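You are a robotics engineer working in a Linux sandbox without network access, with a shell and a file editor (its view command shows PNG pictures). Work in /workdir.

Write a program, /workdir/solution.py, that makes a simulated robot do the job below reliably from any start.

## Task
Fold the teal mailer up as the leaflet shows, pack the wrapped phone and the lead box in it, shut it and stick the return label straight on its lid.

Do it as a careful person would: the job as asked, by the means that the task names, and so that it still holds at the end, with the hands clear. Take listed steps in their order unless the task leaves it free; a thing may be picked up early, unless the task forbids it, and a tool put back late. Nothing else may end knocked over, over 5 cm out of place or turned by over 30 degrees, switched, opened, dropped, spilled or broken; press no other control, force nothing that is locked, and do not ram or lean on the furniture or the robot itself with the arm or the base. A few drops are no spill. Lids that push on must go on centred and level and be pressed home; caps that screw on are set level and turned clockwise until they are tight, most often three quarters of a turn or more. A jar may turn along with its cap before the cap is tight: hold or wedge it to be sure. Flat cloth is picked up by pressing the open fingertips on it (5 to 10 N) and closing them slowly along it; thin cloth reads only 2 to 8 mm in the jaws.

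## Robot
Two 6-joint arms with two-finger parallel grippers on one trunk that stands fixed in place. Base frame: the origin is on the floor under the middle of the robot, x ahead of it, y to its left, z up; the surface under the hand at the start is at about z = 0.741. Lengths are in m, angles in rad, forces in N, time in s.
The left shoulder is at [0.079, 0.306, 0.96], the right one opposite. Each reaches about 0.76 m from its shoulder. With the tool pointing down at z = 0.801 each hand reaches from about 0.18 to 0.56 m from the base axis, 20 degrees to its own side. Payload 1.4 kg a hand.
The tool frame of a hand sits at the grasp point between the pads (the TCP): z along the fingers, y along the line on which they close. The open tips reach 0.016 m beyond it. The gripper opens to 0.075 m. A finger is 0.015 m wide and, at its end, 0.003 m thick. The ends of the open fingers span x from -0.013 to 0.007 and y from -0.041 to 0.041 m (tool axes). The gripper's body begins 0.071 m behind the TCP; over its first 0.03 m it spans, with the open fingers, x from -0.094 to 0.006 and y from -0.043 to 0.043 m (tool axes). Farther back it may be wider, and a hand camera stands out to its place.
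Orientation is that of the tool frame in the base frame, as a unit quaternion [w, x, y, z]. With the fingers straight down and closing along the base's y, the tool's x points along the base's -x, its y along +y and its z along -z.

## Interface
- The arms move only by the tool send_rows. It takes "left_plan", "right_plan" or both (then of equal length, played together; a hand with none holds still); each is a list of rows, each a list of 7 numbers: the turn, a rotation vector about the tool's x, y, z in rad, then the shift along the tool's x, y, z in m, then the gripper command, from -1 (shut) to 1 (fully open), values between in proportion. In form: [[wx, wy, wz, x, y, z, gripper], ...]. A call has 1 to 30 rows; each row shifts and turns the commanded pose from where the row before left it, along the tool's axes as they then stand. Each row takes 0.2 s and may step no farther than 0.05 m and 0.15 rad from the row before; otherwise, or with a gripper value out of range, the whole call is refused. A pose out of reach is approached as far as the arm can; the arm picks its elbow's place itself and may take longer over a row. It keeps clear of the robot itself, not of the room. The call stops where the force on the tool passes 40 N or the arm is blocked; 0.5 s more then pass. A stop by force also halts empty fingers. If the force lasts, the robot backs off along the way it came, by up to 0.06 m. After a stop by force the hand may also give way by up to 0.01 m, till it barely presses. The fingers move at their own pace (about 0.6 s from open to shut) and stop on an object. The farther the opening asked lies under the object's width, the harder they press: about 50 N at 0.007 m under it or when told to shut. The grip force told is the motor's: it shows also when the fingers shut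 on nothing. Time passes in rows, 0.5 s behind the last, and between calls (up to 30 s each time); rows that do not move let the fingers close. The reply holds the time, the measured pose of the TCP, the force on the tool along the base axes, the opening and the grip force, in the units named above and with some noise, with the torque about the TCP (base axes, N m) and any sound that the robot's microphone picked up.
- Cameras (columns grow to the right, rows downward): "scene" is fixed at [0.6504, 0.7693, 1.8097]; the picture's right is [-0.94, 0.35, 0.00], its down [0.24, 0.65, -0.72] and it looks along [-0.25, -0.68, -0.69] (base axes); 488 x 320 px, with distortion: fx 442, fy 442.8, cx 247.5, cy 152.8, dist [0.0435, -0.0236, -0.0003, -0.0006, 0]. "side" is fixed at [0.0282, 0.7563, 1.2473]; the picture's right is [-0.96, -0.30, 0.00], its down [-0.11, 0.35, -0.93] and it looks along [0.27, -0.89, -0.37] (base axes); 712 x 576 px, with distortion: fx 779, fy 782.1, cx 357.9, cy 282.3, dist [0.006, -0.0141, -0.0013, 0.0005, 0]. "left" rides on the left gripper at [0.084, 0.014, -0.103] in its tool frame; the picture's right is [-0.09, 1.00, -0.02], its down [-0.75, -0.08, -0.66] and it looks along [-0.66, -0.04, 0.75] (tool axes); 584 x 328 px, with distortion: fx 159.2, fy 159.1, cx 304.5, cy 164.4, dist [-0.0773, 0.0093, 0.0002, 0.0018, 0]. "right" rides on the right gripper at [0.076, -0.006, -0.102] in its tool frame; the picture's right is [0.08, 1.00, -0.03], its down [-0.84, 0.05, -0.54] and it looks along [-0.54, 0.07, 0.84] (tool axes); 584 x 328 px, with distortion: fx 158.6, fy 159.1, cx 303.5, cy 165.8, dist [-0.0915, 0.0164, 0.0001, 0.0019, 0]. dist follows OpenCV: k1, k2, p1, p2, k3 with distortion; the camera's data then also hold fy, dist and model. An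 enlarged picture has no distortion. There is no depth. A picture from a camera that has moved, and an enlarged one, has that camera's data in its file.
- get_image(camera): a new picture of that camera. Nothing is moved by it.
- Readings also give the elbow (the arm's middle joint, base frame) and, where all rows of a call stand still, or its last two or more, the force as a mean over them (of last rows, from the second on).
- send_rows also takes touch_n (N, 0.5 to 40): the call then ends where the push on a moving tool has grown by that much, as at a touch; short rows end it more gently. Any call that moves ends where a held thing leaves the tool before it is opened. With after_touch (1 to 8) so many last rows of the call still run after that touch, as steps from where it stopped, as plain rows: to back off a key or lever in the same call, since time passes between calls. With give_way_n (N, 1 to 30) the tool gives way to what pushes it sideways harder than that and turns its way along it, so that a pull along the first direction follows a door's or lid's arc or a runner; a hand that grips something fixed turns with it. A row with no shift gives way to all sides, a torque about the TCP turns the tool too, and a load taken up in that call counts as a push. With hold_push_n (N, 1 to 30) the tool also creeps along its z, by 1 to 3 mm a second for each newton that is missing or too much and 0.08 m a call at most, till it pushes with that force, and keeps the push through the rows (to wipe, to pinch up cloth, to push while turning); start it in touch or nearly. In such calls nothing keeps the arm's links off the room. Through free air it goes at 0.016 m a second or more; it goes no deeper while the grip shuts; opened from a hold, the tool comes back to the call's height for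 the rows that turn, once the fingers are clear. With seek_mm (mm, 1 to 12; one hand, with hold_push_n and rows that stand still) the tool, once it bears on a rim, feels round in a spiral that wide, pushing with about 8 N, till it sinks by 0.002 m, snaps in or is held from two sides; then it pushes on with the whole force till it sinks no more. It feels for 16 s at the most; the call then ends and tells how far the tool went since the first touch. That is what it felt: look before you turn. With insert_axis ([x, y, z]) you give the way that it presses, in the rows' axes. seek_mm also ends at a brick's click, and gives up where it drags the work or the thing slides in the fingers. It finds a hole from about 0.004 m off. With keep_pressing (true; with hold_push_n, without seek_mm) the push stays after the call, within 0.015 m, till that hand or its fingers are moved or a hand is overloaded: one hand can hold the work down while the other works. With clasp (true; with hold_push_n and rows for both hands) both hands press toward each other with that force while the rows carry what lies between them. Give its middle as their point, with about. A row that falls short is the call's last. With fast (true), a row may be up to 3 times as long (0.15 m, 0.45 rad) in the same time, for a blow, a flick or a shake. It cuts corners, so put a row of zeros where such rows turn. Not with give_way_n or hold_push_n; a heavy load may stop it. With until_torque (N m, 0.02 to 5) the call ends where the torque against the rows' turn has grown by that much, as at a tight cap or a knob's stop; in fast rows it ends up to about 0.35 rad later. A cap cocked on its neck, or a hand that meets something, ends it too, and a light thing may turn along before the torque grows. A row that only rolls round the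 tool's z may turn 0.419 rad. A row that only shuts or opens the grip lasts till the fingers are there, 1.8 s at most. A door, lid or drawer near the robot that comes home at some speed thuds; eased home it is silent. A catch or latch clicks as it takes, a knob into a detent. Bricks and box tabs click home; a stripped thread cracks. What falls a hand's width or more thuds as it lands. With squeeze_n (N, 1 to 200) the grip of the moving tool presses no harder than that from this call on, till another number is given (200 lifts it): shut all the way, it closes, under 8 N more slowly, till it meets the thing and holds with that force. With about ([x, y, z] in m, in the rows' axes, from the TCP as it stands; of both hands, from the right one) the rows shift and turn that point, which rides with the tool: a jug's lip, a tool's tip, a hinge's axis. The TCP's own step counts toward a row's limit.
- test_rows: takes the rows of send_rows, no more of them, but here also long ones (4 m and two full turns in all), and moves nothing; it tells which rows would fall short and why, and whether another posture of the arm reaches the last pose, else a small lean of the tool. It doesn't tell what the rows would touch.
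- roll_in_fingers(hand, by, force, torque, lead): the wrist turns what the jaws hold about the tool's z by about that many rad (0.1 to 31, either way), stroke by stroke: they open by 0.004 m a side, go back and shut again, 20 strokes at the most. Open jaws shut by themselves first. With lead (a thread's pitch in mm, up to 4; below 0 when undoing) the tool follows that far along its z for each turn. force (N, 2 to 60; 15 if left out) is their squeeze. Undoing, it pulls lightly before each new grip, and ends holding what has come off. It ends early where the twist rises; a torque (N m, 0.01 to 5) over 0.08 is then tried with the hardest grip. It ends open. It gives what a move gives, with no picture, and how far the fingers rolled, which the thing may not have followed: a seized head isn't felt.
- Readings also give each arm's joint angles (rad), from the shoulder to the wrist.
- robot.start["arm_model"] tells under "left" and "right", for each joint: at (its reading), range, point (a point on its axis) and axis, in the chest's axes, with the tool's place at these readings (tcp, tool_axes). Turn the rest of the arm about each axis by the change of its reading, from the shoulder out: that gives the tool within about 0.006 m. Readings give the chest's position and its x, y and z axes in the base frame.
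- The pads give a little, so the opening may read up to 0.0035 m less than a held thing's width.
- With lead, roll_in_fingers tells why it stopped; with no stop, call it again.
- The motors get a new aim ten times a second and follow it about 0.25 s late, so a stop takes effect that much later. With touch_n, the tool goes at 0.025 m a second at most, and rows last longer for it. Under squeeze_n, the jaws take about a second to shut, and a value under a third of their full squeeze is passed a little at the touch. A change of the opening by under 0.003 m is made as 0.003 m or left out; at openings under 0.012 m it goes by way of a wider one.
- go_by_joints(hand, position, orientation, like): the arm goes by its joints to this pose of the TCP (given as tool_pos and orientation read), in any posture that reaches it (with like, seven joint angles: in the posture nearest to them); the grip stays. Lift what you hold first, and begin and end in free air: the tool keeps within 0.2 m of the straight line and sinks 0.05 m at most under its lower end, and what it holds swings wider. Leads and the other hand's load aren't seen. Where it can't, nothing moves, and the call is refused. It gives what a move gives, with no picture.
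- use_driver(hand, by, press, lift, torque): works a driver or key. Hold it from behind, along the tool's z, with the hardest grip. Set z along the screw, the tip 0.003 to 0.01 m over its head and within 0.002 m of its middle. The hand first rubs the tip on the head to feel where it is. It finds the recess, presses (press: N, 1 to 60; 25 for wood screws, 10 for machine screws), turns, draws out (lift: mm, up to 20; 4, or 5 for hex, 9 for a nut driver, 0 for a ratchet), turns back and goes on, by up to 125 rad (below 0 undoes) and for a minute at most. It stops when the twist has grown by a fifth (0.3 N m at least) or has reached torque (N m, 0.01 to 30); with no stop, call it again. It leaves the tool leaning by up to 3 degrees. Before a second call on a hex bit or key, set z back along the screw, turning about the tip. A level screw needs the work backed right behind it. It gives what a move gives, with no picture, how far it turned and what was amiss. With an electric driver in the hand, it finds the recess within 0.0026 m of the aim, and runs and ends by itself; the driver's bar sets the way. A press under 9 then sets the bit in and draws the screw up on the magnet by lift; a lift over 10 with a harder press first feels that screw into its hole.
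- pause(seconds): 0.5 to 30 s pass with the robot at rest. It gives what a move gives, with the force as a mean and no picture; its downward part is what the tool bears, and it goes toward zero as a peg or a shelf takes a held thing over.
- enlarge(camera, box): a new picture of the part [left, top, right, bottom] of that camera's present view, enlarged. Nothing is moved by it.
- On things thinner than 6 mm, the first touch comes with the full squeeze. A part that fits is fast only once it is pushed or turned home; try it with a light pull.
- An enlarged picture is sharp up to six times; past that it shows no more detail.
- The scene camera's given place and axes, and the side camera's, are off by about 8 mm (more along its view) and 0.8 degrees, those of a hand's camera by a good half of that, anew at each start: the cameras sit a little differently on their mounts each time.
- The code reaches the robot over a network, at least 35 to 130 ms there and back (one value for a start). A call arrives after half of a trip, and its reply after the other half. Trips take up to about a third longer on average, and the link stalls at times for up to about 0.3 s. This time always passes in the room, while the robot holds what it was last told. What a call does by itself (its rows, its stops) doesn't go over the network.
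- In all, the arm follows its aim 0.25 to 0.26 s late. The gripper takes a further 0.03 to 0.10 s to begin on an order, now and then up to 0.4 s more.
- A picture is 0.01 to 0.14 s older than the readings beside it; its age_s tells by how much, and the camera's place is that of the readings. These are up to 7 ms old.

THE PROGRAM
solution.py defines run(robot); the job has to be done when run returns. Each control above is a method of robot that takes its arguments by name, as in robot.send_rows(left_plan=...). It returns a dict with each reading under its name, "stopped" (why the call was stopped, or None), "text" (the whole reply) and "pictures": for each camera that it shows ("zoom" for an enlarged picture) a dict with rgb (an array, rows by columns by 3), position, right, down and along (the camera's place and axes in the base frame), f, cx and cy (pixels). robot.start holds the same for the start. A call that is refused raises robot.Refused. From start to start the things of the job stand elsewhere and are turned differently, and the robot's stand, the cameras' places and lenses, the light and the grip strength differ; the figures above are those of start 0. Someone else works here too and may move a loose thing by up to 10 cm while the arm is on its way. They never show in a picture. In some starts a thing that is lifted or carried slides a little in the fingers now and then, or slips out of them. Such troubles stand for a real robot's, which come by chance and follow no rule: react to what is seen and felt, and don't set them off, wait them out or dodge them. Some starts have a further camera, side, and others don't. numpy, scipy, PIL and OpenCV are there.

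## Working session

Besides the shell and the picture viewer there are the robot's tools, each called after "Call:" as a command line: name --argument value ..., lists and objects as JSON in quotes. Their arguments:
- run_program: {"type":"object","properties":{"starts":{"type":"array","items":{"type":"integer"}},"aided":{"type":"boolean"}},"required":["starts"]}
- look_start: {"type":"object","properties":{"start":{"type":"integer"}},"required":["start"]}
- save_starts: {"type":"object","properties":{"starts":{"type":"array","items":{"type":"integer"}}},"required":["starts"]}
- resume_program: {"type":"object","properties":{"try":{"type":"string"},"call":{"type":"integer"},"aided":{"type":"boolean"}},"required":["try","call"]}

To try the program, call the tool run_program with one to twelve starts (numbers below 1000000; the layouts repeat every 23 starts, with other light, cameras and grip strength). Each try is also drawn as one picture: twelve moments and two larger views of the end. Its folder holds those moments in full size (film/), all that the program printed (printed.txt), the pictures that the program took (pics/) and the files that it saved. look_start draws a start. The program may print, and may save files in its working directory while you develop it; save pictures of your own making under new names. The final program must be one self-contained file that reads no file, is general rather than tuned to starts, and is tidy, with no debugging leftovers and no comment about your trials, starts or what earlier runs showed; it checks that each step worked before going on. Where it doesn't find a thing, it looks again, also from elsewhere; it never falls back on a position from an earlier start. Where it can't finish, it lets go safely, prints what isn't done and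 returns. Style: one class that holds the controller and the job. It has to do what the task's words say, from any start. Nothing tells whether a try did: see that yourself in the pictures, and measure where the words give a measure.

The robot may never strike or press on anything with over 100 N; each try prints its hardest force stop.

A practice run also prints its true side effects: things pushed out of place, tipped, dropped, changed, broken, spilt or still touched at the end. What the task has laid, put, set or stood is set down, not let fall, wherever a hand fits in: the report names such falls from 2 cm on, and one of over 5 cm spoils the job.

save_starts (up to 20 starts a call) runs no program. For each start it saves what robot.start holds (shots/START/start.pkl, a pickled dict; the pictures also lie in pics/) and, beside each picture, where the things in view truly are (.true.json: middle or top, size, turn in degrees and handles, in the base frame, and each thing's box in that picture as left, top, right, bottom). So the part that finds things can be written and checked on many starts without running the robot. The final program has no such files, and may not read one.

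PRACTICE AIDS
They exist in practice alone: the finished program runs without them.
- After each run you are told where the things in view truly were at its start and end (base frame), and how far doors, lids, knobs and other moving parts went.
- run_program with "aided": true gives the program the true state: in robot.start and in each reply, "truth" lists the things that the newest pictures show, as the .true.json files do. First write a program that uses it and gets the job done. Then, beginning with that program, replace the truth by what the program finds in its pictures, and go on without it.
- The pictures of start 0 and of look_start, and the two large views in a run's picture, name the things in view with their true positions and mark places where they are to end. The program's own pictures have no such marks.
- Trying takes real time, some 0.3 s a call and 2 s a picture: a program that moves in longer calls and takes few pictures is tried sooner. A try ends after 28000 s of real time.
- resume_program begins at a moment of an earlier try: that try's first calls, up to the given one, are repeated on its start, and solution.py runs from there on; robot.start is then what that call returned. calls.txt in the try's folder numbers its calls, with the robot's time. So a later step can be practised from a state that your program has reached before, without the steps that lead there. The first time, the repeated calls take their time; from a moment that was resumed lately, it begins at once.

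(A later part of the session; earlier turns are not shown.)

```bash
cd /workdir/src; wc -l *.py; cat a_head.py
```

```text
   275 a_head.py
   234 b_ctl.py
    15 build.py
   245 c_see.py
   138 d_things.py
    87 dev.py
   152 e_fold.py
  1062 lib.py
    65 off.py
    11 tfind.py
     4 tmp0.py
    18 x_exp.py
  2306 total
"""Fold the teal mailer, pack it, shut it and stick the return label on its lid.

Lengths are in mm and angles in degrees, except joint angles and rotation vectors (rad).
The mailer's frame lies in the middle of its base: u to the right, v toward the lid, w up.
A hand's pose is that of the point between its fingertips.
"""
from collections import namedtuple
from itertools import product
from types import SimpleNamespace

import cv2
import numpy as np
from numpy.linalg import inv, norm
from scipy.optimize import least_squares
from scipy.spatial.transform import Rotation

# ---------------------------------------------------------------- geometry


def sin(degrees):
    return np.sin(np.radians(degrees))


def cos(degrees):
    return np.cos(np.radians(degrees))


def rot(vector):
    return cv2.Rodrigues(np.array(vector, float))[0]


def log(matrix):
    return Rotation.from_matrix(matrix).as_rotvec()


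def rx(degrees):
    return rot([np.radians(degrees), 0, 0])


def ry(degrees):
    return rot([0, np.radians(degrees), 0])


def rz(degrees):
    return rot([0, 0, np.radians(degrees)])


def pose(place=(0, 0, 0), axes=np.eye(3)):
    frame = np.eye(4)
    frame[:3, :3], frame[:3, 3] = axes, place
    return frame


def twist(six):
    return pose(six[:3], rot(six[3:6]))


def untwist(frame):
    return np.r_[frame[:3, 3], log(frame[:3, :3])]


def apply(frame, points):
    return np.asarray(points, float) @ frame[:3, :3].T + frame[:3, 3]


def squared(axes):
    """The rotation nearest to three rounded axes."""
    left, _, right = np.linalg.svd(np.array(axes, float).T)
    return left @ right


def heading(frame):
    return np.degrees(np.arctan2(frame[1, 0], frame[0, 0]))


def wrap(degrees, period=360):
    return (degrees + period / 2) % period - period / 2


def blend(first, second, share):
    turn = log(first[:3, :3].T @ second[:3, :3])
    return pose(first[:3, 3] + share * (second - first)[:3, 3], first[:3, :3] @ rot(share * turn))


def raised(frame, height):
    return pose((0, 0, height)) @ frame


def lattice(low, high, spacing):
    return np.array(list(product(*[np.linspace(a, b, 1 + int(np.ceil((b - a) / spacing))) for a, b in zip(low, high)])))


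def clearance(points, top, size):
    """How far points stay from a cuboid that is given by the pose of its top; below 0 inside it."""
    beyond = abs(apply(inv(top), points) + (0, 0, size[2] / 2)) - np.divide(size, 2)
    return (norm(np.maximum(beyond, 0), axis=1) + np.minimum(beyond.max(1), 0)).min()


def footprint(top, size):
    return apply(top, lattice((-size[0] / 2, -size[1] / 2, -size[2]), (size[0] / 2, size[1] / 2, -size[2]), 15))


# ---------------------------------------------------------------- the robot

HANDS = ("left", "right")
SIDE = {"left": -1, "right": 1}
OTHER = {"left": "right", "right": "left"}
JOINTS = [0, 1, 3, 4, 5, 6]
TIP = pose((0, 0, 16))
WRIST = (-44, 0, -182)
OPEN = 75
TRUNK_FRONT = 165
STRETCHED = 0.55  # the elbow's angle where the arm is all but straight
DOWN = np.array([[0., -1, 0], [-1, 0, 0], [0, 0, -1]])  # in u, v, w: the camera toward the robot
STIFFNESS = np.array([80, 80, 80, 10, 10, 10]) * 1e3  # N mm / rad
DEAD_BAND = np.array([7, 19, 13, 12, 14, 13]) * 1e-3  # rad by which friction holds a joint back
LAG = np.array([0, 0, 0, 0.45, 0.45, 0.45])  # rows by which the wrist trails the other joints
LINK_MASS = np.array([1.47, 0.98, 0.47, 0.4, 0.6])
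# Usual size of an arm's errors: joint zeros, sag per N m, gear scale, backlash, camera mount.
ERROR_SIZE = np.array([[0.03] * 6, [0.003] * 3 + [0.02] * 3, [0.008] * 6, [0.002] * 6,
                       [4] * 3 + [0.008] * 3])

FINGER = [(0, -6, 2.3), (-14, -18, 4.5), (-28, -30, 6.7), (-47, -47, 14), (-61, -70, 20), (-70, -98, 24)]  # z, x, thickness
FINGER = np.array([(x, y, z) for z in np.arange(0, -71, -3.5)
                   for edge, thick in [[np.interp(-z, -np.array(FINGER)[:, 0], np.array(FINGER)[:, k]) for k in (1, 2)]]
                   for x in np.linspace(edge, 6, 2 - int(edge / 10)) for y in (0, thick)])
HAND_BODY = np.vstack([lattice((-98, -41, -108), (6, 41, -86), 25), lattice((-70, -26, -210), (-18, 26, -130), 26),
                       lattice((70, -25, -150), (103, 25, -112), 40)])

Aim = namedtuple("Aim", "pose gap push", defaults=(None, (0, 0, 0)))
View = namedtuple("View", "pose f centre rgb teal")

# ---------------------------------------------------------------- the mailer

CARD = 0.75  # half the card's thickness
Panel = namedtuple("Panel", "parent hinge outward outline")


def cut_blank():
    """The panels of the flat blank, parents first."""
    def across(half):
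        return half + [(-u, v) for u, v in half[::-1]]

    def along(half):
        return half + [(u, -v) for u, v in half[::-1]]

    ear = [(88.5, 58.5), (135.8, 58.5), (140, 62.6), (140, 96.5), (114.8, 110.5), (88.5, 112.2)]
    wing = [(82.5, 116.6), (91, 117.7), (99.3, 121.5), (107.5, 128.1), (115.7, 136.9), (124, 148.6),
            (132.3, 162.6), (132.3, 201.3), (82.5, 219.3)]
    front = [(88.5, -56), (88.5, -113.6), (10.5, -113.6), (9, -108.5), (5.2, -104.5), (1, -103.2)]
    tuck = [(78.3, 224), (78.3, 255), (76.8, 263.3), (72.6, 270.1), (65.7, 274.7), (57.5, 276.3)]
    panels = {
        "base": Panel(None, (0, 0), (0, 0), across([(90.8, -56), (90.8, 56)])),
        "front wall": Panel("base", (0, -56), (0, -1), across(front)),
        "back wall": Panel("base", (0, 56), (0, 1), across([(88.5, 56), (88.5, 114)])),
        "lid": Panel("back wall", (0, 114), (0, 1), across([(82.5, 114), (82.5, 224)])),
        "tuck flap": Panel("lid", (0, 224), (0, 1), across(tuck))}
    for side, sign in SIDE.items():
        for name, parent, outline in (
                ("front ear", "front wall", [(u, -v) for u, v in ear]),
                ("back ear", "back wall", ear),
                ("lid wing", "lid", wing),
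                ("outer wall", "base", along([(90.8, 56.7), (148.7, 56.7)])),
                ("wall top", side + " outer wall", along([(148.7, 53.8), (153.6, 53.8)])),
                ("inner wall", side + " wall top", along([(153.6, 53.5), (209.4, 50.5)]))):
            outline = [(sign * u, v) for u, v in outline]
            panels[f"{side} {name}"] = Panel(parent, outline[0], (sign, 0), outline)
    return panels


PANELS = cut_blank()
NAMES = list(PANELS)


def panel_frames(folds):
    """For each panel, the motion that takes it from the flat blank to where the folds put it."""
    frames = {None: np.eye(4)}
    for name, panel in PANELS.items():
        turn = rot(np.radians(folds.get(name, 0)) * np.array([panel.outward[1], -panel.outward[0], 0]))
        hinge = np.array([*panel.hinge, 0])
        frames[name] = frames[panel.parent] @ pose(hinge - turn @ hinge, turn)
    return np.array([frames[name] for name in NAMES])


def hangs_on(name, other):
    return name is not None and (name == other or hangs_on(PANELS[name].parent, other))


def draw_blank():
    chart = np.full((1200, 1200), 255, np.uint8)
    for index, panel in enumerate(PANELS.values()):
        cv2.fillPoly(chart, [np.int32(np.round(np.array(panel.outline) * 2 + 600))], index)
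    return chart


CHART = draw_blank()
CARRIES = np.array([[hangs_on(name, other) for name in NAMES] for other in NAMES])


def panel_at(points):
    """The index of the panel at points of the flat blank, 255 beside it."""
    cell = np.clip(points[..., :2] * 2 + 600.5, 0, 1199).astype(int)
    return CHART[cell[..., 1], cell[..., 0]]


def sample_edges(spacing=5):
    """Points on the panels' outlines: place, tangent, outward normal, panel, hinge (0 if cut)."""
    rows = []
    for index, panel in enumerate(PANELS.values()):
        corners = np.c_[panel.outline, np.zeros(len(panel.outline))]
        sense = np.sign(cv2.contourArea(np.float32(panel.outline), True))
        for start, end in zip(corners, np.roll(corners, -1, 0)):
            count = int(norm(end - start) / spacing)
            for k in range(count):
                place = start + (end - start) * (k + 0.5) / count
                tangent = (end - start) / norm(end - start)
                outward = sense * np.cross(tangent, [0, 0, 1])
                beyond = int(panel_at(place + outward))
                rows.append((place, tangent, outward, index, 0 if beyond == 255 else max(index, beyond)))
    return SimpleNamespace(**dict(zip(("place", "tangent", "outward", "panel", "hinge"),
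                                      map(np.array, zip(*rows)))))


EDGES = sample_edges()


# ---------------------------------------------------------------- the loose things


def closing(image, size):
    return cv2.morphologyEx(image, cv2.MORPH_CLOSE, cv2.getStructuringElement(cv2.MORPH_ELLIPSE, (size, size)))


def pink(rgb):
    redness = (rgb[..., 0] - rgb[..., 1]) / (rgb[..., 0] + rgb[..., 1] + 60)
    redness -= np.median(np.r_[0, redness[(rgb.min(2) > 60) & (abs(redness) < 0.1)]])
    return closing(np.uint8(redness > 0.6 * np.median(np.r_[0.15, redness[redness > 0.1]])), 25)


def printed(rgb):
    """Where there is print with something pale all round it."""
    paper = closing(rgb, 13) + 10
    level = paper[..., :2].min(2)
    even = cv2.erode(level, np.ones((7, 7))) > 0.8 * cv2.dilate(level, np.ones((7, 7)))
    pale = (level > 70) & (level > 0.72 * paper[..., :2].max(2))
    return closing(np.uint8(even & pale & (rgb[..., 0] + 10 < 0.92 * paper[..., 0])), 7)


# A thing is known by a mark on its top: a test for the mark's pixels, and the mark's length and width.
Thing = namedtuple("Thing", "name size mark mark_size squeeze")
PHONE = Thing("wrapped phone", (138, 58, 17), pink, (138, 61), 20)
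LEAD_BOX = Thing("lead box", (85, 45, 20), printed, (58, 17), 8)
LABEL = Thing("return label", (90, 60, 74), printed, (78, 50), 15)
# Where a hand looks for things from: x, y to its own side, height, lean out, lean back, roll.
LOOKOUTS = [(340, 270, 170, 10, 12, 0), (430, 300, 170, 12, 0, 90), (450, 250, 170, 0, 20, 20),
            (400, 400, 190, 0, 0, 90), (320, 330, 130, -5, -5, 30), (330, 210, 130, 15, 0, 60)]


class Unfinished(Exception):
    """A step of the job could not be done."""


class Packer:
    """The controller of both arms, their sight, and the job."""

    def __init__(self, robot):
        self.robot = robot
        self.reply = robot.start
        self.arms = {}
        for hand in HANDS:
            self.set_up_arm(hand)
        self.box = pose((360, -40, 741), rz(-90))
        self.folds = dict.fromkeys(NAMES, 0.0)
        self.places = {}
```

```bash
cd /workdir/src; cat b_ctl.py
```

```text
    # ------------------------------------------------------------ kinematics

    def set_up_arm(self, hand):
        model = self.reply["arm_model"][hand]
        chest = np.array(self.reply["chest position"])
        axes = np.array(model["axis"])[JOINTS]
        camera = self.robot.get_image(camera=hand)["pictures"][hand]
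        self.arms[hand] = SimpleNamespace(
            zero=np.array(model["at"])[JOINTS], limits=np.array(model["range"])[JOINTS].T,
            points=1e3 * (np.array(model["point"])[JOINTS] + chest), axes=axes / norm(axes, axis=1)[:, None],
            tool=pose(1e3 * (model["tcp"] + chest), squared(model["tool_axes"])) @ TIP,
            mount=inv(self.read_pose(hand)) @ self.camera_pose(camera),
            lens=(camera["f"], np.array([camera["cx"], camera["cy"]]), np.array(camera["rgb"].shape[1::-1])),
            errors=np.zeros((5, 6)), base=np.eye(4), gap=OPEN)
        self.resync(hand)

    def read_pose(self, hand):
        w, x, y, z = self.reply[hand + "_orientation"]
        axes = Rotation.from_quat([x, y, z, w]).as_matrix()
        return pose(1e3 * np.array(self.reply[hand + "_tool_pos"]), axes) @ TIP

    def read_joints(self, hand):
        return np.array(self.reply[hand + "_joint angles"])[JOINTS]

    def resync(self, hand):
        """Take the arm's measured state as the commanded one, as the robot does after a stop."""
        arm = self.arms[hand]
        arm.command, arm.joints = self.read_pose(hand), self.read_joints(hand)
        arm.sense, arm.push = np.zeros(6), np.zeros(3)
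        arm.goal = self.tip(hand)

    def chain(self, hand, joints):
        """The pose of an ideal arm's hand, and a point and the direction of each joint's axis."""
        arm = self.arms[hand]
        turn, shift, points, axes = np.eye(3), np.zeros(3), np.zeros((6, 3)), np.zeros((6, 3))
        for i in range(6):
            points[i], axes[i] = turn @ arm.points[i] + shift, turn @ arm.axes[i]
            turn = turn @ rot(arm.axes[i] * (joints[i] - arm.zero[i]))
            shift = points[i] - turn @ arm.points[i]
        return pose(shift, turn) @ arm.tool, points, axes

    def jacobian(self, hand, joints):
        frame, points, axes = self.chain(hand, joints)
        return np.vstack([np.cross(axes, frame[:3, 3] - points).T, axes.T])

    def error_terms(self, hand, joints, sense):
        """What the joints' errors are proportional to: one, load, travel, way of the last move."""
        frame, points, axes = self.chain(hand, joints)
        centres = np.vstack([(points[1:-1] + points[2:]) / 2, apply(frame, (-40, 0, -106))])
        load = np.zeros(6)
        for i in range(1, 6):
            moment = LINK_MASS[i - 1:] @ (centres[i - 1:] - points[i])
            load[i] = 9.81e-3 * (axes[i, 1] * moment[0] - axes[i, 0] * moment[1])
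        return np.array([np.ones(6), load, joints - self.arms[hand].zero, sense])

    def tip(self, hand, joints=None):
        """Where the hand truly is at these joint readings (the present ones if left out)."""
        arm = self.arms[hand]
        joints = self.read_joints(hand) if joints is None else joints
        offsets = (arm.errors[:4] * self.error_terms(hand, joints, arm.sense)).sum(0)
        return arm.base @ self.chain(hand, joints + offsets)[0]

    def rough_joints(self, hand, goal):
        mirror = np.array([1, SIDE[hand], 1])
        wrist = mirror * (apply(goal, WRIST) - self.arms[hand].points[0])
        swing = np.arctan2(wrist[1], wrist[0])
        x, _, z = (mirror * goal[:3, :3].T) @ rot([0, 0, swing])
        pitch = np.arctan2(z[0], -z[2])
        level = -np.array([np.cos(pitch), 0, np.sin(pitch)])
        return [swing, 0.4, 2, np.pi - 2.4 - pitch, np.arccos(z[1]), np.arctan2(x @ np.cross(z, level), x @ level)]

    def solve(self, hand, goal, joints=None):
        """Joint readings that put the hand at a pose; at a joint's limit the orientation gives way."""
        arm = self.arms[hand]
        low, high = arm.limits[0] + 0.05, arm.limits[1] - 0.05
        low[2] = 0.7 * STRETCHED
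        joints = np.clip(self.rough_joints(hand, goal) if joints is None else joints, low, high)
        weight = np.array([1, 1, 1, 30, 30, 30])
        for _ in range(30):
            now = self.tip(hand, joints)
            miss = weight * np.r_[(goal - now)[:3, 3], log(goal[:3, :3] @ now[:3, :3].T)]
            slope = weight[:, None] * self.jacobian(hand, joints)
            for _ in range(2):
                step = np.linalg.solve(slope.T @ slope + np.eye(6), slope.T @ miss)
                slope = slope * ~((joints <= low) & (step < 0) | (joints >= high) & (step > 0))
            joints = np.clip(joints + step / max(1, abs(step).max() / 0.4), low, high)
            if abs(step).max() < 1e-3:
                break
        return joints

    @staticmethod
    def bulk(aim):
        """Points on a hand's fingers, body and camera."""
        finger = FINGER + (0, aim.gap / 2, 0)
        return apply(aim.pose, np.vstack([finger, finger * (1, -1, 1), HAND_BODY]))

    def shortfall(self, hand, goal):
        """By how many mm plus degrees a pose lies beyond easy reach, or too near the robot's trunk."""
        joints = self.solve(hand, goal)
        miss = untwist(inv(goal) @ self.tip(hand, joints))
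        cramped = max(0, TRUNK_FRONT - apply(goal, HAND_BODY)[:, 0].min())
        return norm(miss[:3]) + np.degrees(norm(miss[3:]) + max(0, STRETCHED - joints[2])) + cramped

    # ------------------------------------------------------------ motion

    def move(self, hand, *aims, speed=100):
        return self.move_both({hand: aims}, speed)

    def move_both(self, paths, speed=100):
        """Take hands through aims on straight lines, in step; False if the robot stopped on the way."""
        tracks = {hand: [] for hand in paths}
        for aims in zip(*paths.values()):
            legs = {hand: aim if isinstance(aim, Aim) else Aim(aim) for hand, aim in zip(paths, aims)}
            count = max(self.row_count(hand, aim, speed) for hand, aim in legs.items())
            for hand, aim in legs.items():
                tracks[hand] += self.track(hand, aim, count)
        return self.send({hand: self.commands(hand, track) for hand, track in tracks.items()})

    def row_count(self, hand, aim, speed):
        arm = self.arms[hand]
        change = untwist(inv(arm.goal) @ aim.pose)
        closing = 0 if aim.gap is None else abs(aim.gap - arm.gap)
        return int(np.ceil(max(0.5, norm(change[:3]) / (0.2 * speed), closing / min(20, 0.4 * speed),
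                               norm(change[3:]) / min(0.13, 0.05 + speed / 2500), norm(aim.push - arm.push) / 4)))

    def track(self, hand, aim, count):
        """Joints, their step, the extra command against friction and load, and the gap, row by row."""
        arm = self.arms[hand]
        start, first = arm.goal, arm.joints
        gap = arm.gap if aim.gap is None else aim.gap
        wide = norm(log(start[:3, :3].T @ aim.pose[:3, :3])) > 1.2
        last = self.solve(hand, aim.pose) if wide else None
        rows = []
        for share in np.arange(1, count + 1) / count:
            goal = blend(start, aim.pose, share)
            if wide and share < 1:
                goal[:3, :3] = self.tip(hand, first + share * (last - first))[:3, :3]
            step = self.solve(hand, goal, arm.joints) - arm.joints if not np.allclose(start, aim.pose) else np.zeros(6)
            arm.joints = arm.joints + step
            if norm((self.tip(hand, arm.joints) - goal)[:3, 3]) > 25:
                raise Unfinished(f"a place is out of the {hand} arm's reach")
            arm.sense = np.clip(arm.sense + np.clip(step / 0.0015, -1.2, 1.2), -1, 1)
            push = arm.push + share * (aim.push - arm.push)
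            extra = arm.sense * DEAD_BAND + push @ self.jacobian(hand, arm.joints)[:3] / STIFFNESS
            rows.append((arm.joints, step, extra, arm.gap + share * (gap - arm.gap)))
        arm.goal, arm.gap, arm.push = aim.pose, gap, np.array(aim.push, float)
        return rows

    def commands(self, hand, track):
        """Commanded joints and gaps; the wrist is led by its lag, and each call is eased out."""
        rows = []
        for k, (joints, step, extra, gap) in enumerate(track):
            if k == len(track) - 1 or len(rows) % 30 == 28:
                rows += [(joints + extra - (0.3 - LAG * 2 / 3) * step, gap), (joints + extra, gap)]
            else:
                rows.append((joints + extra + LAG * (step + track[k + 1][1]) / 2, gap))
        return rows

    def send(self, plans):
        """Play commanded joints and gaps as rows."""
        rows = {hand: [] for hand in plans}
        for steps in zip(*plans.values()):
            ends = {}
            for hand, (joints, _) in zip(plans, steps):
                low, high = self.arms[hand].limits
                ends[hand] = self.chain(hand, np.clip(joints, low + 0.015, high - 0.015))[0] @ inv(TIP)
            starts = {hand: self.arms[hand].command @ inv(TIP) for hand in plans}
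            changes = [untwist(inv(starts[hand]) @ ends[hand]) for hand in plans]
            parts = 1 + int(max(max(norm(c[:3]) / 49, norm(c[3:]) / 0.149) for c in changes))
            for hand, (_, gap) in zip(plans, steps):
                stops = [blend(starts[hand], ends[hand], k / parts) for k in range(parts + 1)]
                for before, after in zip(stops, stops[1:]):
                    change = untwist(inv(before) @ after)
                    rows[hand].append(np.r_[change[3:], change[:3] / 1e3, 2 * gap / OPEN - 1].clip(-1, 1).tolist())
                self.arms[hand].command = ends[hand] @ TIP
        for k in range(0, max(map(len, rows.values())), 30):
            self.reply = self.robot.send_rows(**{hand + "_plan": rows[hand][k:k + 30] for hand in plans})
            if self.reply["stopped"]:
                for hand in plans:
                    self.resync(hand)
                return False
        return True

    def settle(self, hand, tolerance=1.2):
        """Work off what friction has left between a free hand and its goal."""
        arm = self.arms[hand]
        trim = np.zeros(6)
        for _ in range(4):
            miss = arm.joints - self.read_joints(hand)
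            if norm(self.jacobian(hand, arm.joints)[:3] @ miss) < tolerance:
                break
            sense = np.where(abs(miss) > 0.002, np.sign(miss), arm.sense)
            trim = np.where(sense == arm.sense, trim + 0.8 * miss * (abs(miss) > 0.002), 0)
            arm.sense = sense
            self.send({hand: [(arm.joints + sense * DEAD_BAND + trim, arm.gap)] * 2})

    def grip(self, hand, gap):
        arm = self.arms[hand]
        return self.move(hand, Aim(arm.goal, gap, arm.push))

    def limit_squeeze(self, hand, force):
        row = [0] * 6 + [2 * self.arms[hand].gap / OPEN - 1]
        self.reply = self.robot.send_rows(**{hand + "_plan": [row]}, squeeze_n=force)

    def opening(self, hand):
        return 1e3 * self.reply[hand + "_finger_gap"]

    def wait(self, seconds):
        self.reply = self.robot.pause(seconds=seconds)

    def at(self, hand, u, v, w, out=0, back=0, roll=0, gap=0, finger=0, push=(0, 0, 0)):
        """An aim in the mailer's frame, mirrored for the left hand, so that u runs to the hand's own side.

        The wrist leans by `out` to that side and by `back` toward the front; `roll` turns the camera
        to that side. The place is that of the outer (finger 1) or inner (-1) pad's end, or of their middle.
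        """
        sign = SIDE[hand]
        frame = self.box @ pose((sign * u, v, w), ry(sign * out) @ rx(back) @ rz(sign * roll) @ DOWN)
        return Aim(frame @ pose((0, sign * finger * gap / 2, 0)), gap,
                   self.box[:3, :3] @ np.multiply(push, (sign, 1, 1)))

    def fly(self, hand, aim, height):
        """Go up to a height over the table, across, and down to an aim."""
        start, level = self.arms[hand].goal, self.box[2, 3] + height
        over = [raised(frame, max(0, level - frame[2, 3])) for frame in (start, aim.pose)]
        return self.move(hand, over[0], Aim(over[1], aim.gap), aim, speed=200)

    def rest_pose(self, hand):
        sign = SIDE[hand]
        return pose((330, -30 - 290 * sign, self.box[2, 3] + 210), rz(-90) @ ry(20 * sign) @ rx(10) @ DOWN)

    def park(self, hand):
        self.fly(hand, Aim(self.rest_pose(hand)), 180)
```

```bash
cd /workdir/src; cat e_fold.py; cat x_exp.py; cat dev.py; cat build.py; cat /workdir/dev/L; cat /workdir/dev/T
```

```text
    # ------------------------------------------------------------ folding

    def ready(self, *hands):
        """Bring hands to where they overlook the mailer."""
        for hand in hands:
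            self.fly(hand, self.at(hand, 165, -20, 115, 15, 20, 30), 90)

    def drag(self, goal):
        """Slide the blank to a pose with a hand on each outer wall."""
        for _ in range(3):
            if norm((goal - self.box)[:2, 3]) < 6 and abs(wrap(heading(goal) - heading(self.box))) < 2:
                return
            shift, spots = goal @ inv(self.box), {}
            for hand in HANDS:
                options = [self.at(hand, 122, -10, 1, 10, back, roll).pose for roll in (90, 60) for back in (0, 10, 20, 30)]
                spots[hand] = min(options, key=lambda spot: round(
                    sum(self.shortfall(hand, raised(frame, 50)) for frame in (spot, shift @ spot))))
                self.fly(hand, Aim(raised(spots[hand], 20), 0), 90)
            self.move_both({hand: [spots[hand], Aim(spots[hand], 0, (0, 0, -3))] for hand in HANDS}, 40)
            ends = {hand: shift @ self.tip(hand) for hand in HANDS}
            aims = {hand: shift @ spots[hand] for hand in HANDS}
            for _ in range(3):
                self.move_both({hand: [Aim(aims[hand], 0, (0, 0, -3))] for hand in HANDS}, 40)
                aims = {hand: pose((ends[hand] - self.tip(hand))[:3, 3].clip(-15, 15) * (0.8, 0.8, 0)) @ aims[hand]
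                        for hand in HANDS}
            self.move_both({hand: [shift @ spots[hand], raised(shift @ spots[hand], 90)] for hand in HANDS})
            self.box = goal
            self.look()

    def hold(self, hand, u, v, out, back, roll=0, force=14, height=90):
        """Press the card onto the table with shut fingers."""
        spot = self.at(hand, u, v, 2, out, back, roll).pose
        self.fly(hand, Aim(raised(spot, 20), 0), height)
        self.move(hand, spot, Aim(spot, 0, (0, 0, -force)), speed=40)

    def let_go(self, hand):
        spot = self.arms[hand].goal
        self.move(hand, spot, raised(spot, 20), speed=60)

    def bite(self, hand, name, along, tilt, angle, push=6):
        """Turn a flat panel up by its edge, which sticks to a pad that was seated on the table; the angle reached."""
        axis = int(name == "front wall")
        hinge, radius = abs(PANELS[name].hinge[axis]), np.ptp(PANELS[name].outline, axis=0)[axis]

        def pad(turn, beyond, above=0, force=0, press=0):
            reach, lean = hinge + radius * cos(turn) + beyond, 8 - 0.4 * turn
            height = radius * sin(turn) + 6 * sin(tilt) + above
            if axis:
                return self.at(hand, along, -reach, height, tilt, lean, 90, 20, -1, (0, force, -press))
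            return self.at(hand, reach, along, height, lean, tilt, 0, 20, 1, (-force, 0, -press))

        while tilt < 35 and self.shortfall(hand, pad(angle, -15).pose) > 0.5:
            tilt += 3
        self.fly(hand, pad(0, 6, 10), 40)
        self.settle(hand)
        self.move(hand, pad(0, 6, -1.5), pad(0, -3, -1.5), *[pad(0, -3, -1.5, force, 1) for force in (2, 4, 6, 8, 10)], speed=18)
        self.where(hand, 'touch', 1 - 2 * axis)
        self.move(hand, pad(0, -3, -1.5, 5, 4), pad(0, -3, -1.5, 5, 18), pad(0, -3, -1.5, push, 18))
        self.move(hand, pad(0, -3, 0, push))
        seat, turn, reached = self.tip(hand)[2, 3], 0, 0
        log=[]
        while turn < angle + 10 and reached < angle - 3:
            turn += np.clip((angle - reached) / 3, 2, 8)
            self.move(hand, pad(turn, -3, 0, push), speed=15)
            rise = np.degrees(np.arcsin(np.clip((self.tip(hand)[2, 3] - seat) / (radius - 4), 0, 1)))
            self.shot(half=30, p=self.tip(hand)[:3, 3], save=False);log.append('%.0f:%.0f(%.0f) %.0f'%(turn,rise,self.ang(name),norm((self.tip(hand) - pad(rise, -3).pose)[:2, 3])))
            if norm((self.tip(hand) - pad(rise, -3).pose)[:2, 3]) > 12:
                break
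            reached = rise
        self.note(tilt,*log)
        self.move(hand, pad(turn, -3, 0, push / 2), pad(turn, 0), pad(turn / 2, 14, 8), speed=40)
        return reached

    def against(self, hand, name, angle, spot, lean, face=-1):
        """An aim that lays the shut fingers on a panel's outer (-1) or inner face, were it folded by an angle."""
        index = NAMES.index(name)
        frame = self.box @ panel_frames({**self.folds, name: angle})[index]
        touch = pose(apply(frame, (SIDE[hand] * spot[0], spot[1], 0)), self.at(hand, 0, 0, 0, *lean).pose[:3, :3])
        points = apply(inv(frame), self.bulk(Aim(touch, 0))[:2 * len(FINGER)])
        depth = CARD + (-face * points[panel_at(points) == index, 2]).max()
        return Aim(pose(face * depth * frame[:3, 2]) @ touch, 0)

    def crease(self, hand, name, finger, start, target, turn, most):
        """Fold a panel over farther and farther, till it springs back no more than to a target."""
        while True:
            self.move(hand, *[finger(angle) for angle in np.linspace(start, turn, 8)], speed=50)
            self.wait(4 if turn == most else 1)
            self.shot(save=False);self.where(hand, 'over %.0f' % turn)
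            start = target - 35
            self.move(hand, *[finger(angle) for angle in np.linspace(turn, start, 7)[1:]], speed=50)
            self.folds[name] = target - 10
            self.look(*[other for other in NAMES[1:] if hangs_on(name, other)])
            if self.folds[name] > target - 4 or turn == most:
                return
            turn = min(turn + 2 + 1.4 * (target - self.folds[name]), most)

    def raise_back_wall(self):
        hand = "left"
        self.hold("right", -25, -15, 5, 55, 90, 10, 50)
        self.fly(hand, self.at(hand, 145, 172, 10, 58, 20), 30)
        self.settle(hand)
        path = [(143, 172, 3, 58, 20), (100, 172, 3, 60, 20), (70, 168, 7, 62, 20), (66, 163, 18, 66, 18),
                (64, 148, 42, 68, 12), (62, 119, 60, 66, 4), (62, 86, 63, 60, -2), (62, 63, 58, 55, -5),
                (62, 37, 48, 52, 0), (62, 63, 52, 55, -5), (66, 92, 38, 58, -5)]
        self.move(hand, *[self.at(hand, *point) for point in path], speed=40)
        self.shot();self.where(hand, 'up')
        self.crease(hand, "back wall", lambda a: self.against(hand, "back wall", a, (68, 101), (60, -5, 0)), 70, 90, 158, 178)
        self.move(hand, self.at(hand, 165, 90, 70, 55))
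        self.let_go("right")
        self.ready(*HANDS)

    def raise_front_wall(self):
        hand = "left"
        self.hold("right", -40, -8, 50, 25, 0, 16, 40)
        if self.bite(hand, "front wall", 72, 20, 34, 7) < 22:
            raise Unfinished("the front wall could not be lifted")
        self.let_go("right")
        self.move("right", self.at("right", 30, -25, 60, 35, 25, 45))
        self.hold("right", 15, 15, 40, 15, 90, 12, 20)
        path = [(60, -123, 12, 30, 18, 90), (60, -121, 5, 30, 18, 90), (60, -109, 10, 32, 18, 90),
                (60, -99, 23, 35, 18, 90), (60, -81, 38, 40, 15, 90)]
        self.move(hand, *[self.at(hand, *point) for point in path], speed=30)
        self.shot();self.where(hand, 'up')
        self.crease(hand, "front wall", lambda a: self.against(hand, "front wall", a, (66, -100), (40, 15, 90)), 70, 90, 158, 178)
        self.let_go("right")
        self.ready(*HANDS)

    def fold_ear(self, hand, end):
        name, sign = f"{hand} {end} ear", 1 if end == "back" else -1
        # Along the ear's turn: its angle, the finger's place on the flat blank, and its lean out and back.
        course = np.transpose({"back": [(0, 134, 86, 33, 32), (90, 130, 78, 28, 41), (160, 128, 68, 8, 43)],
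                               "front": [(0, 128, 86, 25, 5), (90, 128, 80, 42, 30), (160, 128, 66, 50, 20)]}[end])

        def finger(angle):
            u, v, *lean = (np.interp(angle, course[0], values) for values in course[1:])
            return self.against(hand, name, angle, (u, sign * v), lean)

        first = finger(-15)
        beside = pose(self.box[:3, :3] @ (35 * SIDE[hand], 0, 10)) @ first.pose
        self.move(hand, Aim(beside, 0), first)
        self.crease(hand, name, finger, -15, 88, 165, 175)
        self.shot()
        self.move(hand, self.arms[hand].goal @ pose((0, 0, -70)))

    def fold_ears(self, hand):
        self.hold(OTHER[hand], 120, -15, 20, 32, force=8, height=80)
        for end in ("back", "front"):
            self.fold_ear(hand, end)
            self.ready(hand)
        self.let_go(OTHER[hand])
        self.ready(OTHER[hand])

    def d1(self):
        self.report()
        self.drag(self.work)

    def w1(self):
        self.hold('right',60,175,15,25,force=16)
        self.note(self.bite('left','left lid wing',174,0,34))
        self.let_go('right');self.folds['left lid wing']=20

    def c1(self):
        self.report()
        self.work=pose((380,20,self.box[2,3]),rz(-90))
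        self.clear_away()


    def el(self): self.fold_ears('left')
    def er(self): self.fold_ears('right')


# ================================================================ development harness
import pickle, base64, zlib, time, sys, traceback
np.set_printoptions(suppress=True, linewidth=220, precision=1)
OUT = open('out.txt', 'w')
def vec(a, d=0): return '(' + ','.join('%.*f' % (d, x) for x in a) + ')'
def short(n): return ''.join(w[0] for w in n.split()) if 'wing' not in n else n[0]+'W'
STRICT = True
class Spy:
    def __init__(s, robot): s.r = robot; s.n = 0; s.truth = {}; s.fresh = set(); s.take(robot.start); s.t = robot.start['time_s']
    def take(s, r, moved=True):
        if moved: s.fresh = set()
        for t in r.get('truth', []):
            n = t['name'].replace('teal mailer ', ''); s.truth[n] = t; s.fresh.add(n)
    def __getattr__(s, k):
        f = getattr(s.r, k)
        if k in ('start', 'Refused'): return f
        def g(**kw):
            r = f(**kw); s.n += 1; s.take(r, k not in ('enlarge', 'get_image', 'test_rows')); s.t = r.get('time_s', s.t)
            if k in ('send_rows', 'go_by_joints', 'pause'):
                extra = [l for l in r['text'].split('\n') if not l.startswith(('left_', 'right_', 'chest', 'time_s')) and 'joints allow' not in l and not l.startswith('stops so far')]
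                if extra: print('  !! call', s.n, 't%.0f' % s.t, [a for a in kw if 'plan' in a], 'STOP' if r['stopped'] else '', ' '.join(extra)[:330], file=OUT, flush=True)
                if r['stopped'] and 'force on the tool' in r['text'] and STRICT: raise RuntimeError('force stop')
            return r
        return g
class Dev(Packer):
    saved = []
    def note(s, *a): print('[%d t%.0f c%.0f]' % (s.robot.n, s.robot.t, time.process_time()), *a, file=OUT, flush=True)
    def true_box(s):
        m = s.robot.truth['teal mailer']; return pose(1e3*np.array(m['centre']), rz(m['yaw']))
    def report(s, tag=''):
        R = s.robot
        f = ' '.join('%s=%.0f%s' % (short(n), s.folds[n], '(%.0f)' % R.truth[n]['now'] if n in R.fresh else '') for n in NAMES[1:] if abs(s.folds[n]) > 2 or n in R.fresh and abs(R.truth[n]['now']) > 2)
        e = ''
        if 'teal mailer' in R.fresh:
            if not hasattr(s, 'G'): s.G = s.box[:3, 3] - s.true_box()[:3, 3]; s.note('gauge', s.G)
            e = 'err %s %.1f tilt %s' % ((s.box[:2, 3] - s.G[:2] - s.true_box()[:2, 3]).round(), heading(s.box) - heading(s.true_box()), R.truth['teal mailer']['tilt'])
        s.note(tag, s.box[:2, 3].round(), '%.1f' % heading(s.box), e, f)
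    def interpret(s, views, ranges):
        before = dict(box=s.box, folds=dict(s.folds), ranges=ranges, n=s.robot.n, views=[(v.pose, v.f, v.centre, cv2.imencode('.png', v.rgb.round().astype(np.uint8))[1]) for v in views], truth={n: s.robot.truth[n] for n in s.robot.fresh})
        r = Packer.interpret(s, views, ranges)
        pickle.dump(dict(before, after=(s.box, s.folds)), open('look%04d.pkl' % s.robot.n, 'wb'))
        s.report('look %d %.2f' % (r.count, r.share)); return r
    def view(s, hand, points=None):
        v = Packer.view(s, hand, points)
        if KEEP: pickle.dump(dict(view=(v.pose, v.f, v.centre, cv2.imencode('.png', v.rgb.round().astype(np.uint8))[1]), box=s.box, folds=s.folds, truth=s.robot.truth), open('view%04d.pkl' % s.robot.n, 'wb'))
        return v
    def move_both(s, paths, speed=100):
        r = Packer.move_both(s, paths, speed)
        for h in paths:
            a = s.arms[h]
            print(SIDE[h], norm(a.push), *a.joints.round(4), *s.read_joints(h), *a.sense.round(2), *s.error_terms(h, a.joints, a.sense)[1].round(2), file=open('lag.txt', 'a'))
        return r
    def where(s, hand, tag='', finger=0):
        m = [SIDE[hand], 1, 1]; B = inv(s.box)
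        s.note(tag, hand[0], vec(apply(B @ s.tip(hand), (0, -SIDE[hand]*finger*500*s.reply[hand+'_finger_gap'], 0))*m, 1), 'miss', vec(B[:3, :3] @ (s.tip(hand) - s.arms[hand].goal)[:3, 3]*m), 'rot %.0f' % np.degrees(norm(untwist(inv(s.tip(hand)) @ s.arms[hand].goal)[3:])), 'F', vec(B[:3, :3] @ s.reply[hand+'_ft_force']*m), 'gap %.1f' % (1e3*s.reply[hand+'_finger_gap']),
               ' '.join('%s=%.1f' % (short(n), s.robot.truth[n]['now']) for n in NAMES[1:] if n in s.robot.fresh and abs(s.robot.truth[n]['now']) > .3))
    def pad(s, hand, finger=1): return apply(inv(s.box) @ s.tip(hand), (0, -SIDE[hand]*finger*500*s.reply[hand+'_finger_gap'], 0))*[SIDE[hand], 1, 1]
    def ang(s, n): return s.robot.truth[n]['now'] if n in s.robot.fresh else np.nan
    def things(s):
        s.note('things', *['%s %s %.0f err %s %.0f%s' % (t.name[:4], vec(p[:2, 3]), heading(p), vec(p[:2, 3] - s.G[:2] - 1e3*np.array(s.robot.truth[t.name]['centre'][:2])), wrap(heading(p) - s.robot.truth[t.name]['yaw'], 90), '' if t.name in s.robot.fresh else '?') for t, p in s.places.items() if t.name in s.robot.truth])
    def shot(s, cam='side', half=170, p=None, save=True):
        S = s.cams.get(cam)
        if S is None: return
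        q = apply(inv(s.camera_pose(S)), apply(s.box, (0, 20, 60)) if p is None else p); u = S['f']*q[:2]/q[2] + (S['cx'], S['cy']); k = half*S['f']/q[2]; H, W = S['shape']
        r = s.robot.enlarge(camera=cam, box=[int(max(0, u[0]-k*W/H)), int(max(0, u[1]-k)), int(min(W, u[0]+k*W/H)), int(min(H, u[1]+k))])
        if save: cv2.imwrite('s%04d.png' % s.robot.n, r['pictures']['zoom']['rgb'][..., ::-1])
    def snap(s, hand, points=None):
        v = s.view(hand, points); cv2.imwrite('s%04d.png' % s.robot.n, np.uint8(v.rgb[::-1, ::-1, ::-1]))
    def checkpoint(s, name):
        d = {k: v for k, v in s.__dict__.items() if k not in ('robot', 'reply')}; d['places'] = {t.name: p for t, p in s.places.items()}
        pickle.dump(dict(d=d, n=s.robot.n, key=s.reply['left_joint angles']+s.reply['right_joint angles']), open('ck_%s.pkl' % name, 'wb')); s.note('== checkpoint', name, 'call', s.robot.n)
def run(robot):
    spy = Spy(robot); stages = STAGES
    if RESUME:
        key = np.array(robot.start['left_joint angles']+robot.start['right_joint angles'])
        ck = min(pickle.loads(zlib.decompress(base64.b64decode(RESUME))), key=lambda c: abs(key-c['key']).max())
        job = Dev.__new__(Dev); job.__dict__.update(ck['d']); job.robot = spy; job.reply = robot.start; spy.n = ck['n']
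        job.places = {t: ck['d']['places'][t.name] for t in (PHONE, LEAD_BOX, LABEL) if t.name in ck['d'].get('places', {})}
    else:
        job = Dev(spy); job.cams = {k: dict({a: b for a, b in v.items() if a != 'rgb'}, shape=v['rgb'].shape[:2]) for k, v in robot.start['pictures'].items()}
    try:
        for name in stages:
            getattr(job, name)(); job.wait(0.5); job.checkpoint(name)
    except Exception:
        job.note('FAILED', repr(sys.exc_info()[1]), [(f.name, f.lineno) for f in traceback.extract_tb(sys.exc_info()[2])][1:])
#!/usr/bin/env python3
# build.py stage1,stage2 [resume: runprefix(es) checkpointname] ; env KEEP=1 saves all views
import sys,glob,os,pickle,zlib,base64
os.chdir('/workdir/src')
src=''.join(open(f).read() for f in sorted(glob.glob('[a-z]_*.py')))
res=''
if len(sys.argv)>2:
    cks=[]
    for p in sys.argv[2].split(','):
        for f in sorted(glob.glob(f'/workdir/runs/{p}*/ck_{sys.argv[3]}.pkl')):
            cks.append(pickle.load(open(f,'rb')));print(f.split('/')[3],'call',cks[-1]['n'])
    res=base64.b64encode(zlib.compress(pickle.dumps(cks))).decode()
open('/workdir/solution.py','w').write(src+open('dev.py').read()+f"STAGES={sys.argv[1].split(',')!r}\nKEEP={os.environ.get('KEEP','')!r}\nRESUME={res!r}\n")
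open('/workdir/src/lib.py','w').write(src)
compile(open('/workdir/solution.py').read(),'solution.py','exec')
#!/usr/bin/env python3
# L [nlines] [cols] [width] [run prefix]: out.txt of the last run(s) and a montage of its s*.png
import sys,glob,os,cv2,numpy as np
a=sys.argv[1:]+[None]*4;n=int(a[0] or 60);cols=int(a[1] or 4);w=int(a[2] or 330)
pre=a[3] or os.path.basename(sorted(glob.glob('/workdir/runs/*'))[-1]).split('_')[0]+'_'
fs=[]
for d in sorted(glob.glob(f'/workdir/runs/{pre}*')):
    print('#',os.path.basename(d))
    if os.path.exists(d+'/out.txt') and n: print(''.join(l[:250].rstrip()+'\n' for l in open(d+'/out.txt').readlines()[-n:]),end='')
    fs+=sorted(glob.glob(d+'/s[0-9]*.png'))
if fs:
    h=int(w*.72);M=np.zeros(((len(fs)+cols-1)//cols*h,min(cols,len(fs))*w,3),np.uint8)
    for k,f in enumerate(fs):
        i=cv2.imread(f);s=min(w/i.shape[1],h/i.shape[0]);i=cv2.resize(i,(int(i.shape[1]*s),int(i.shape[0]*s)),interpolation=cv2.INTER_AREA)
        for c,t in (((0,0,0),3),((0,255,255),1)): cv2.putText(i,f.split('start')[1].split('/')[0]+':'+f[-8:-4].lstrip('0'),(3,14),0,.45,c,t)
        M[k//cols*h:k//cols*h+i.shape[0],k%cols*w:k%cols*w+i.shape[1]]=i
    cv2.imwrite('/workdir/view/a.png',M[:1500])
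#!/bin/bash
# run python from stdin with off.py loaded
cd /workdir/src; (echo "from off import *"; cat) > /workdir/src/tmp0.py; python3 tmp0.py
```

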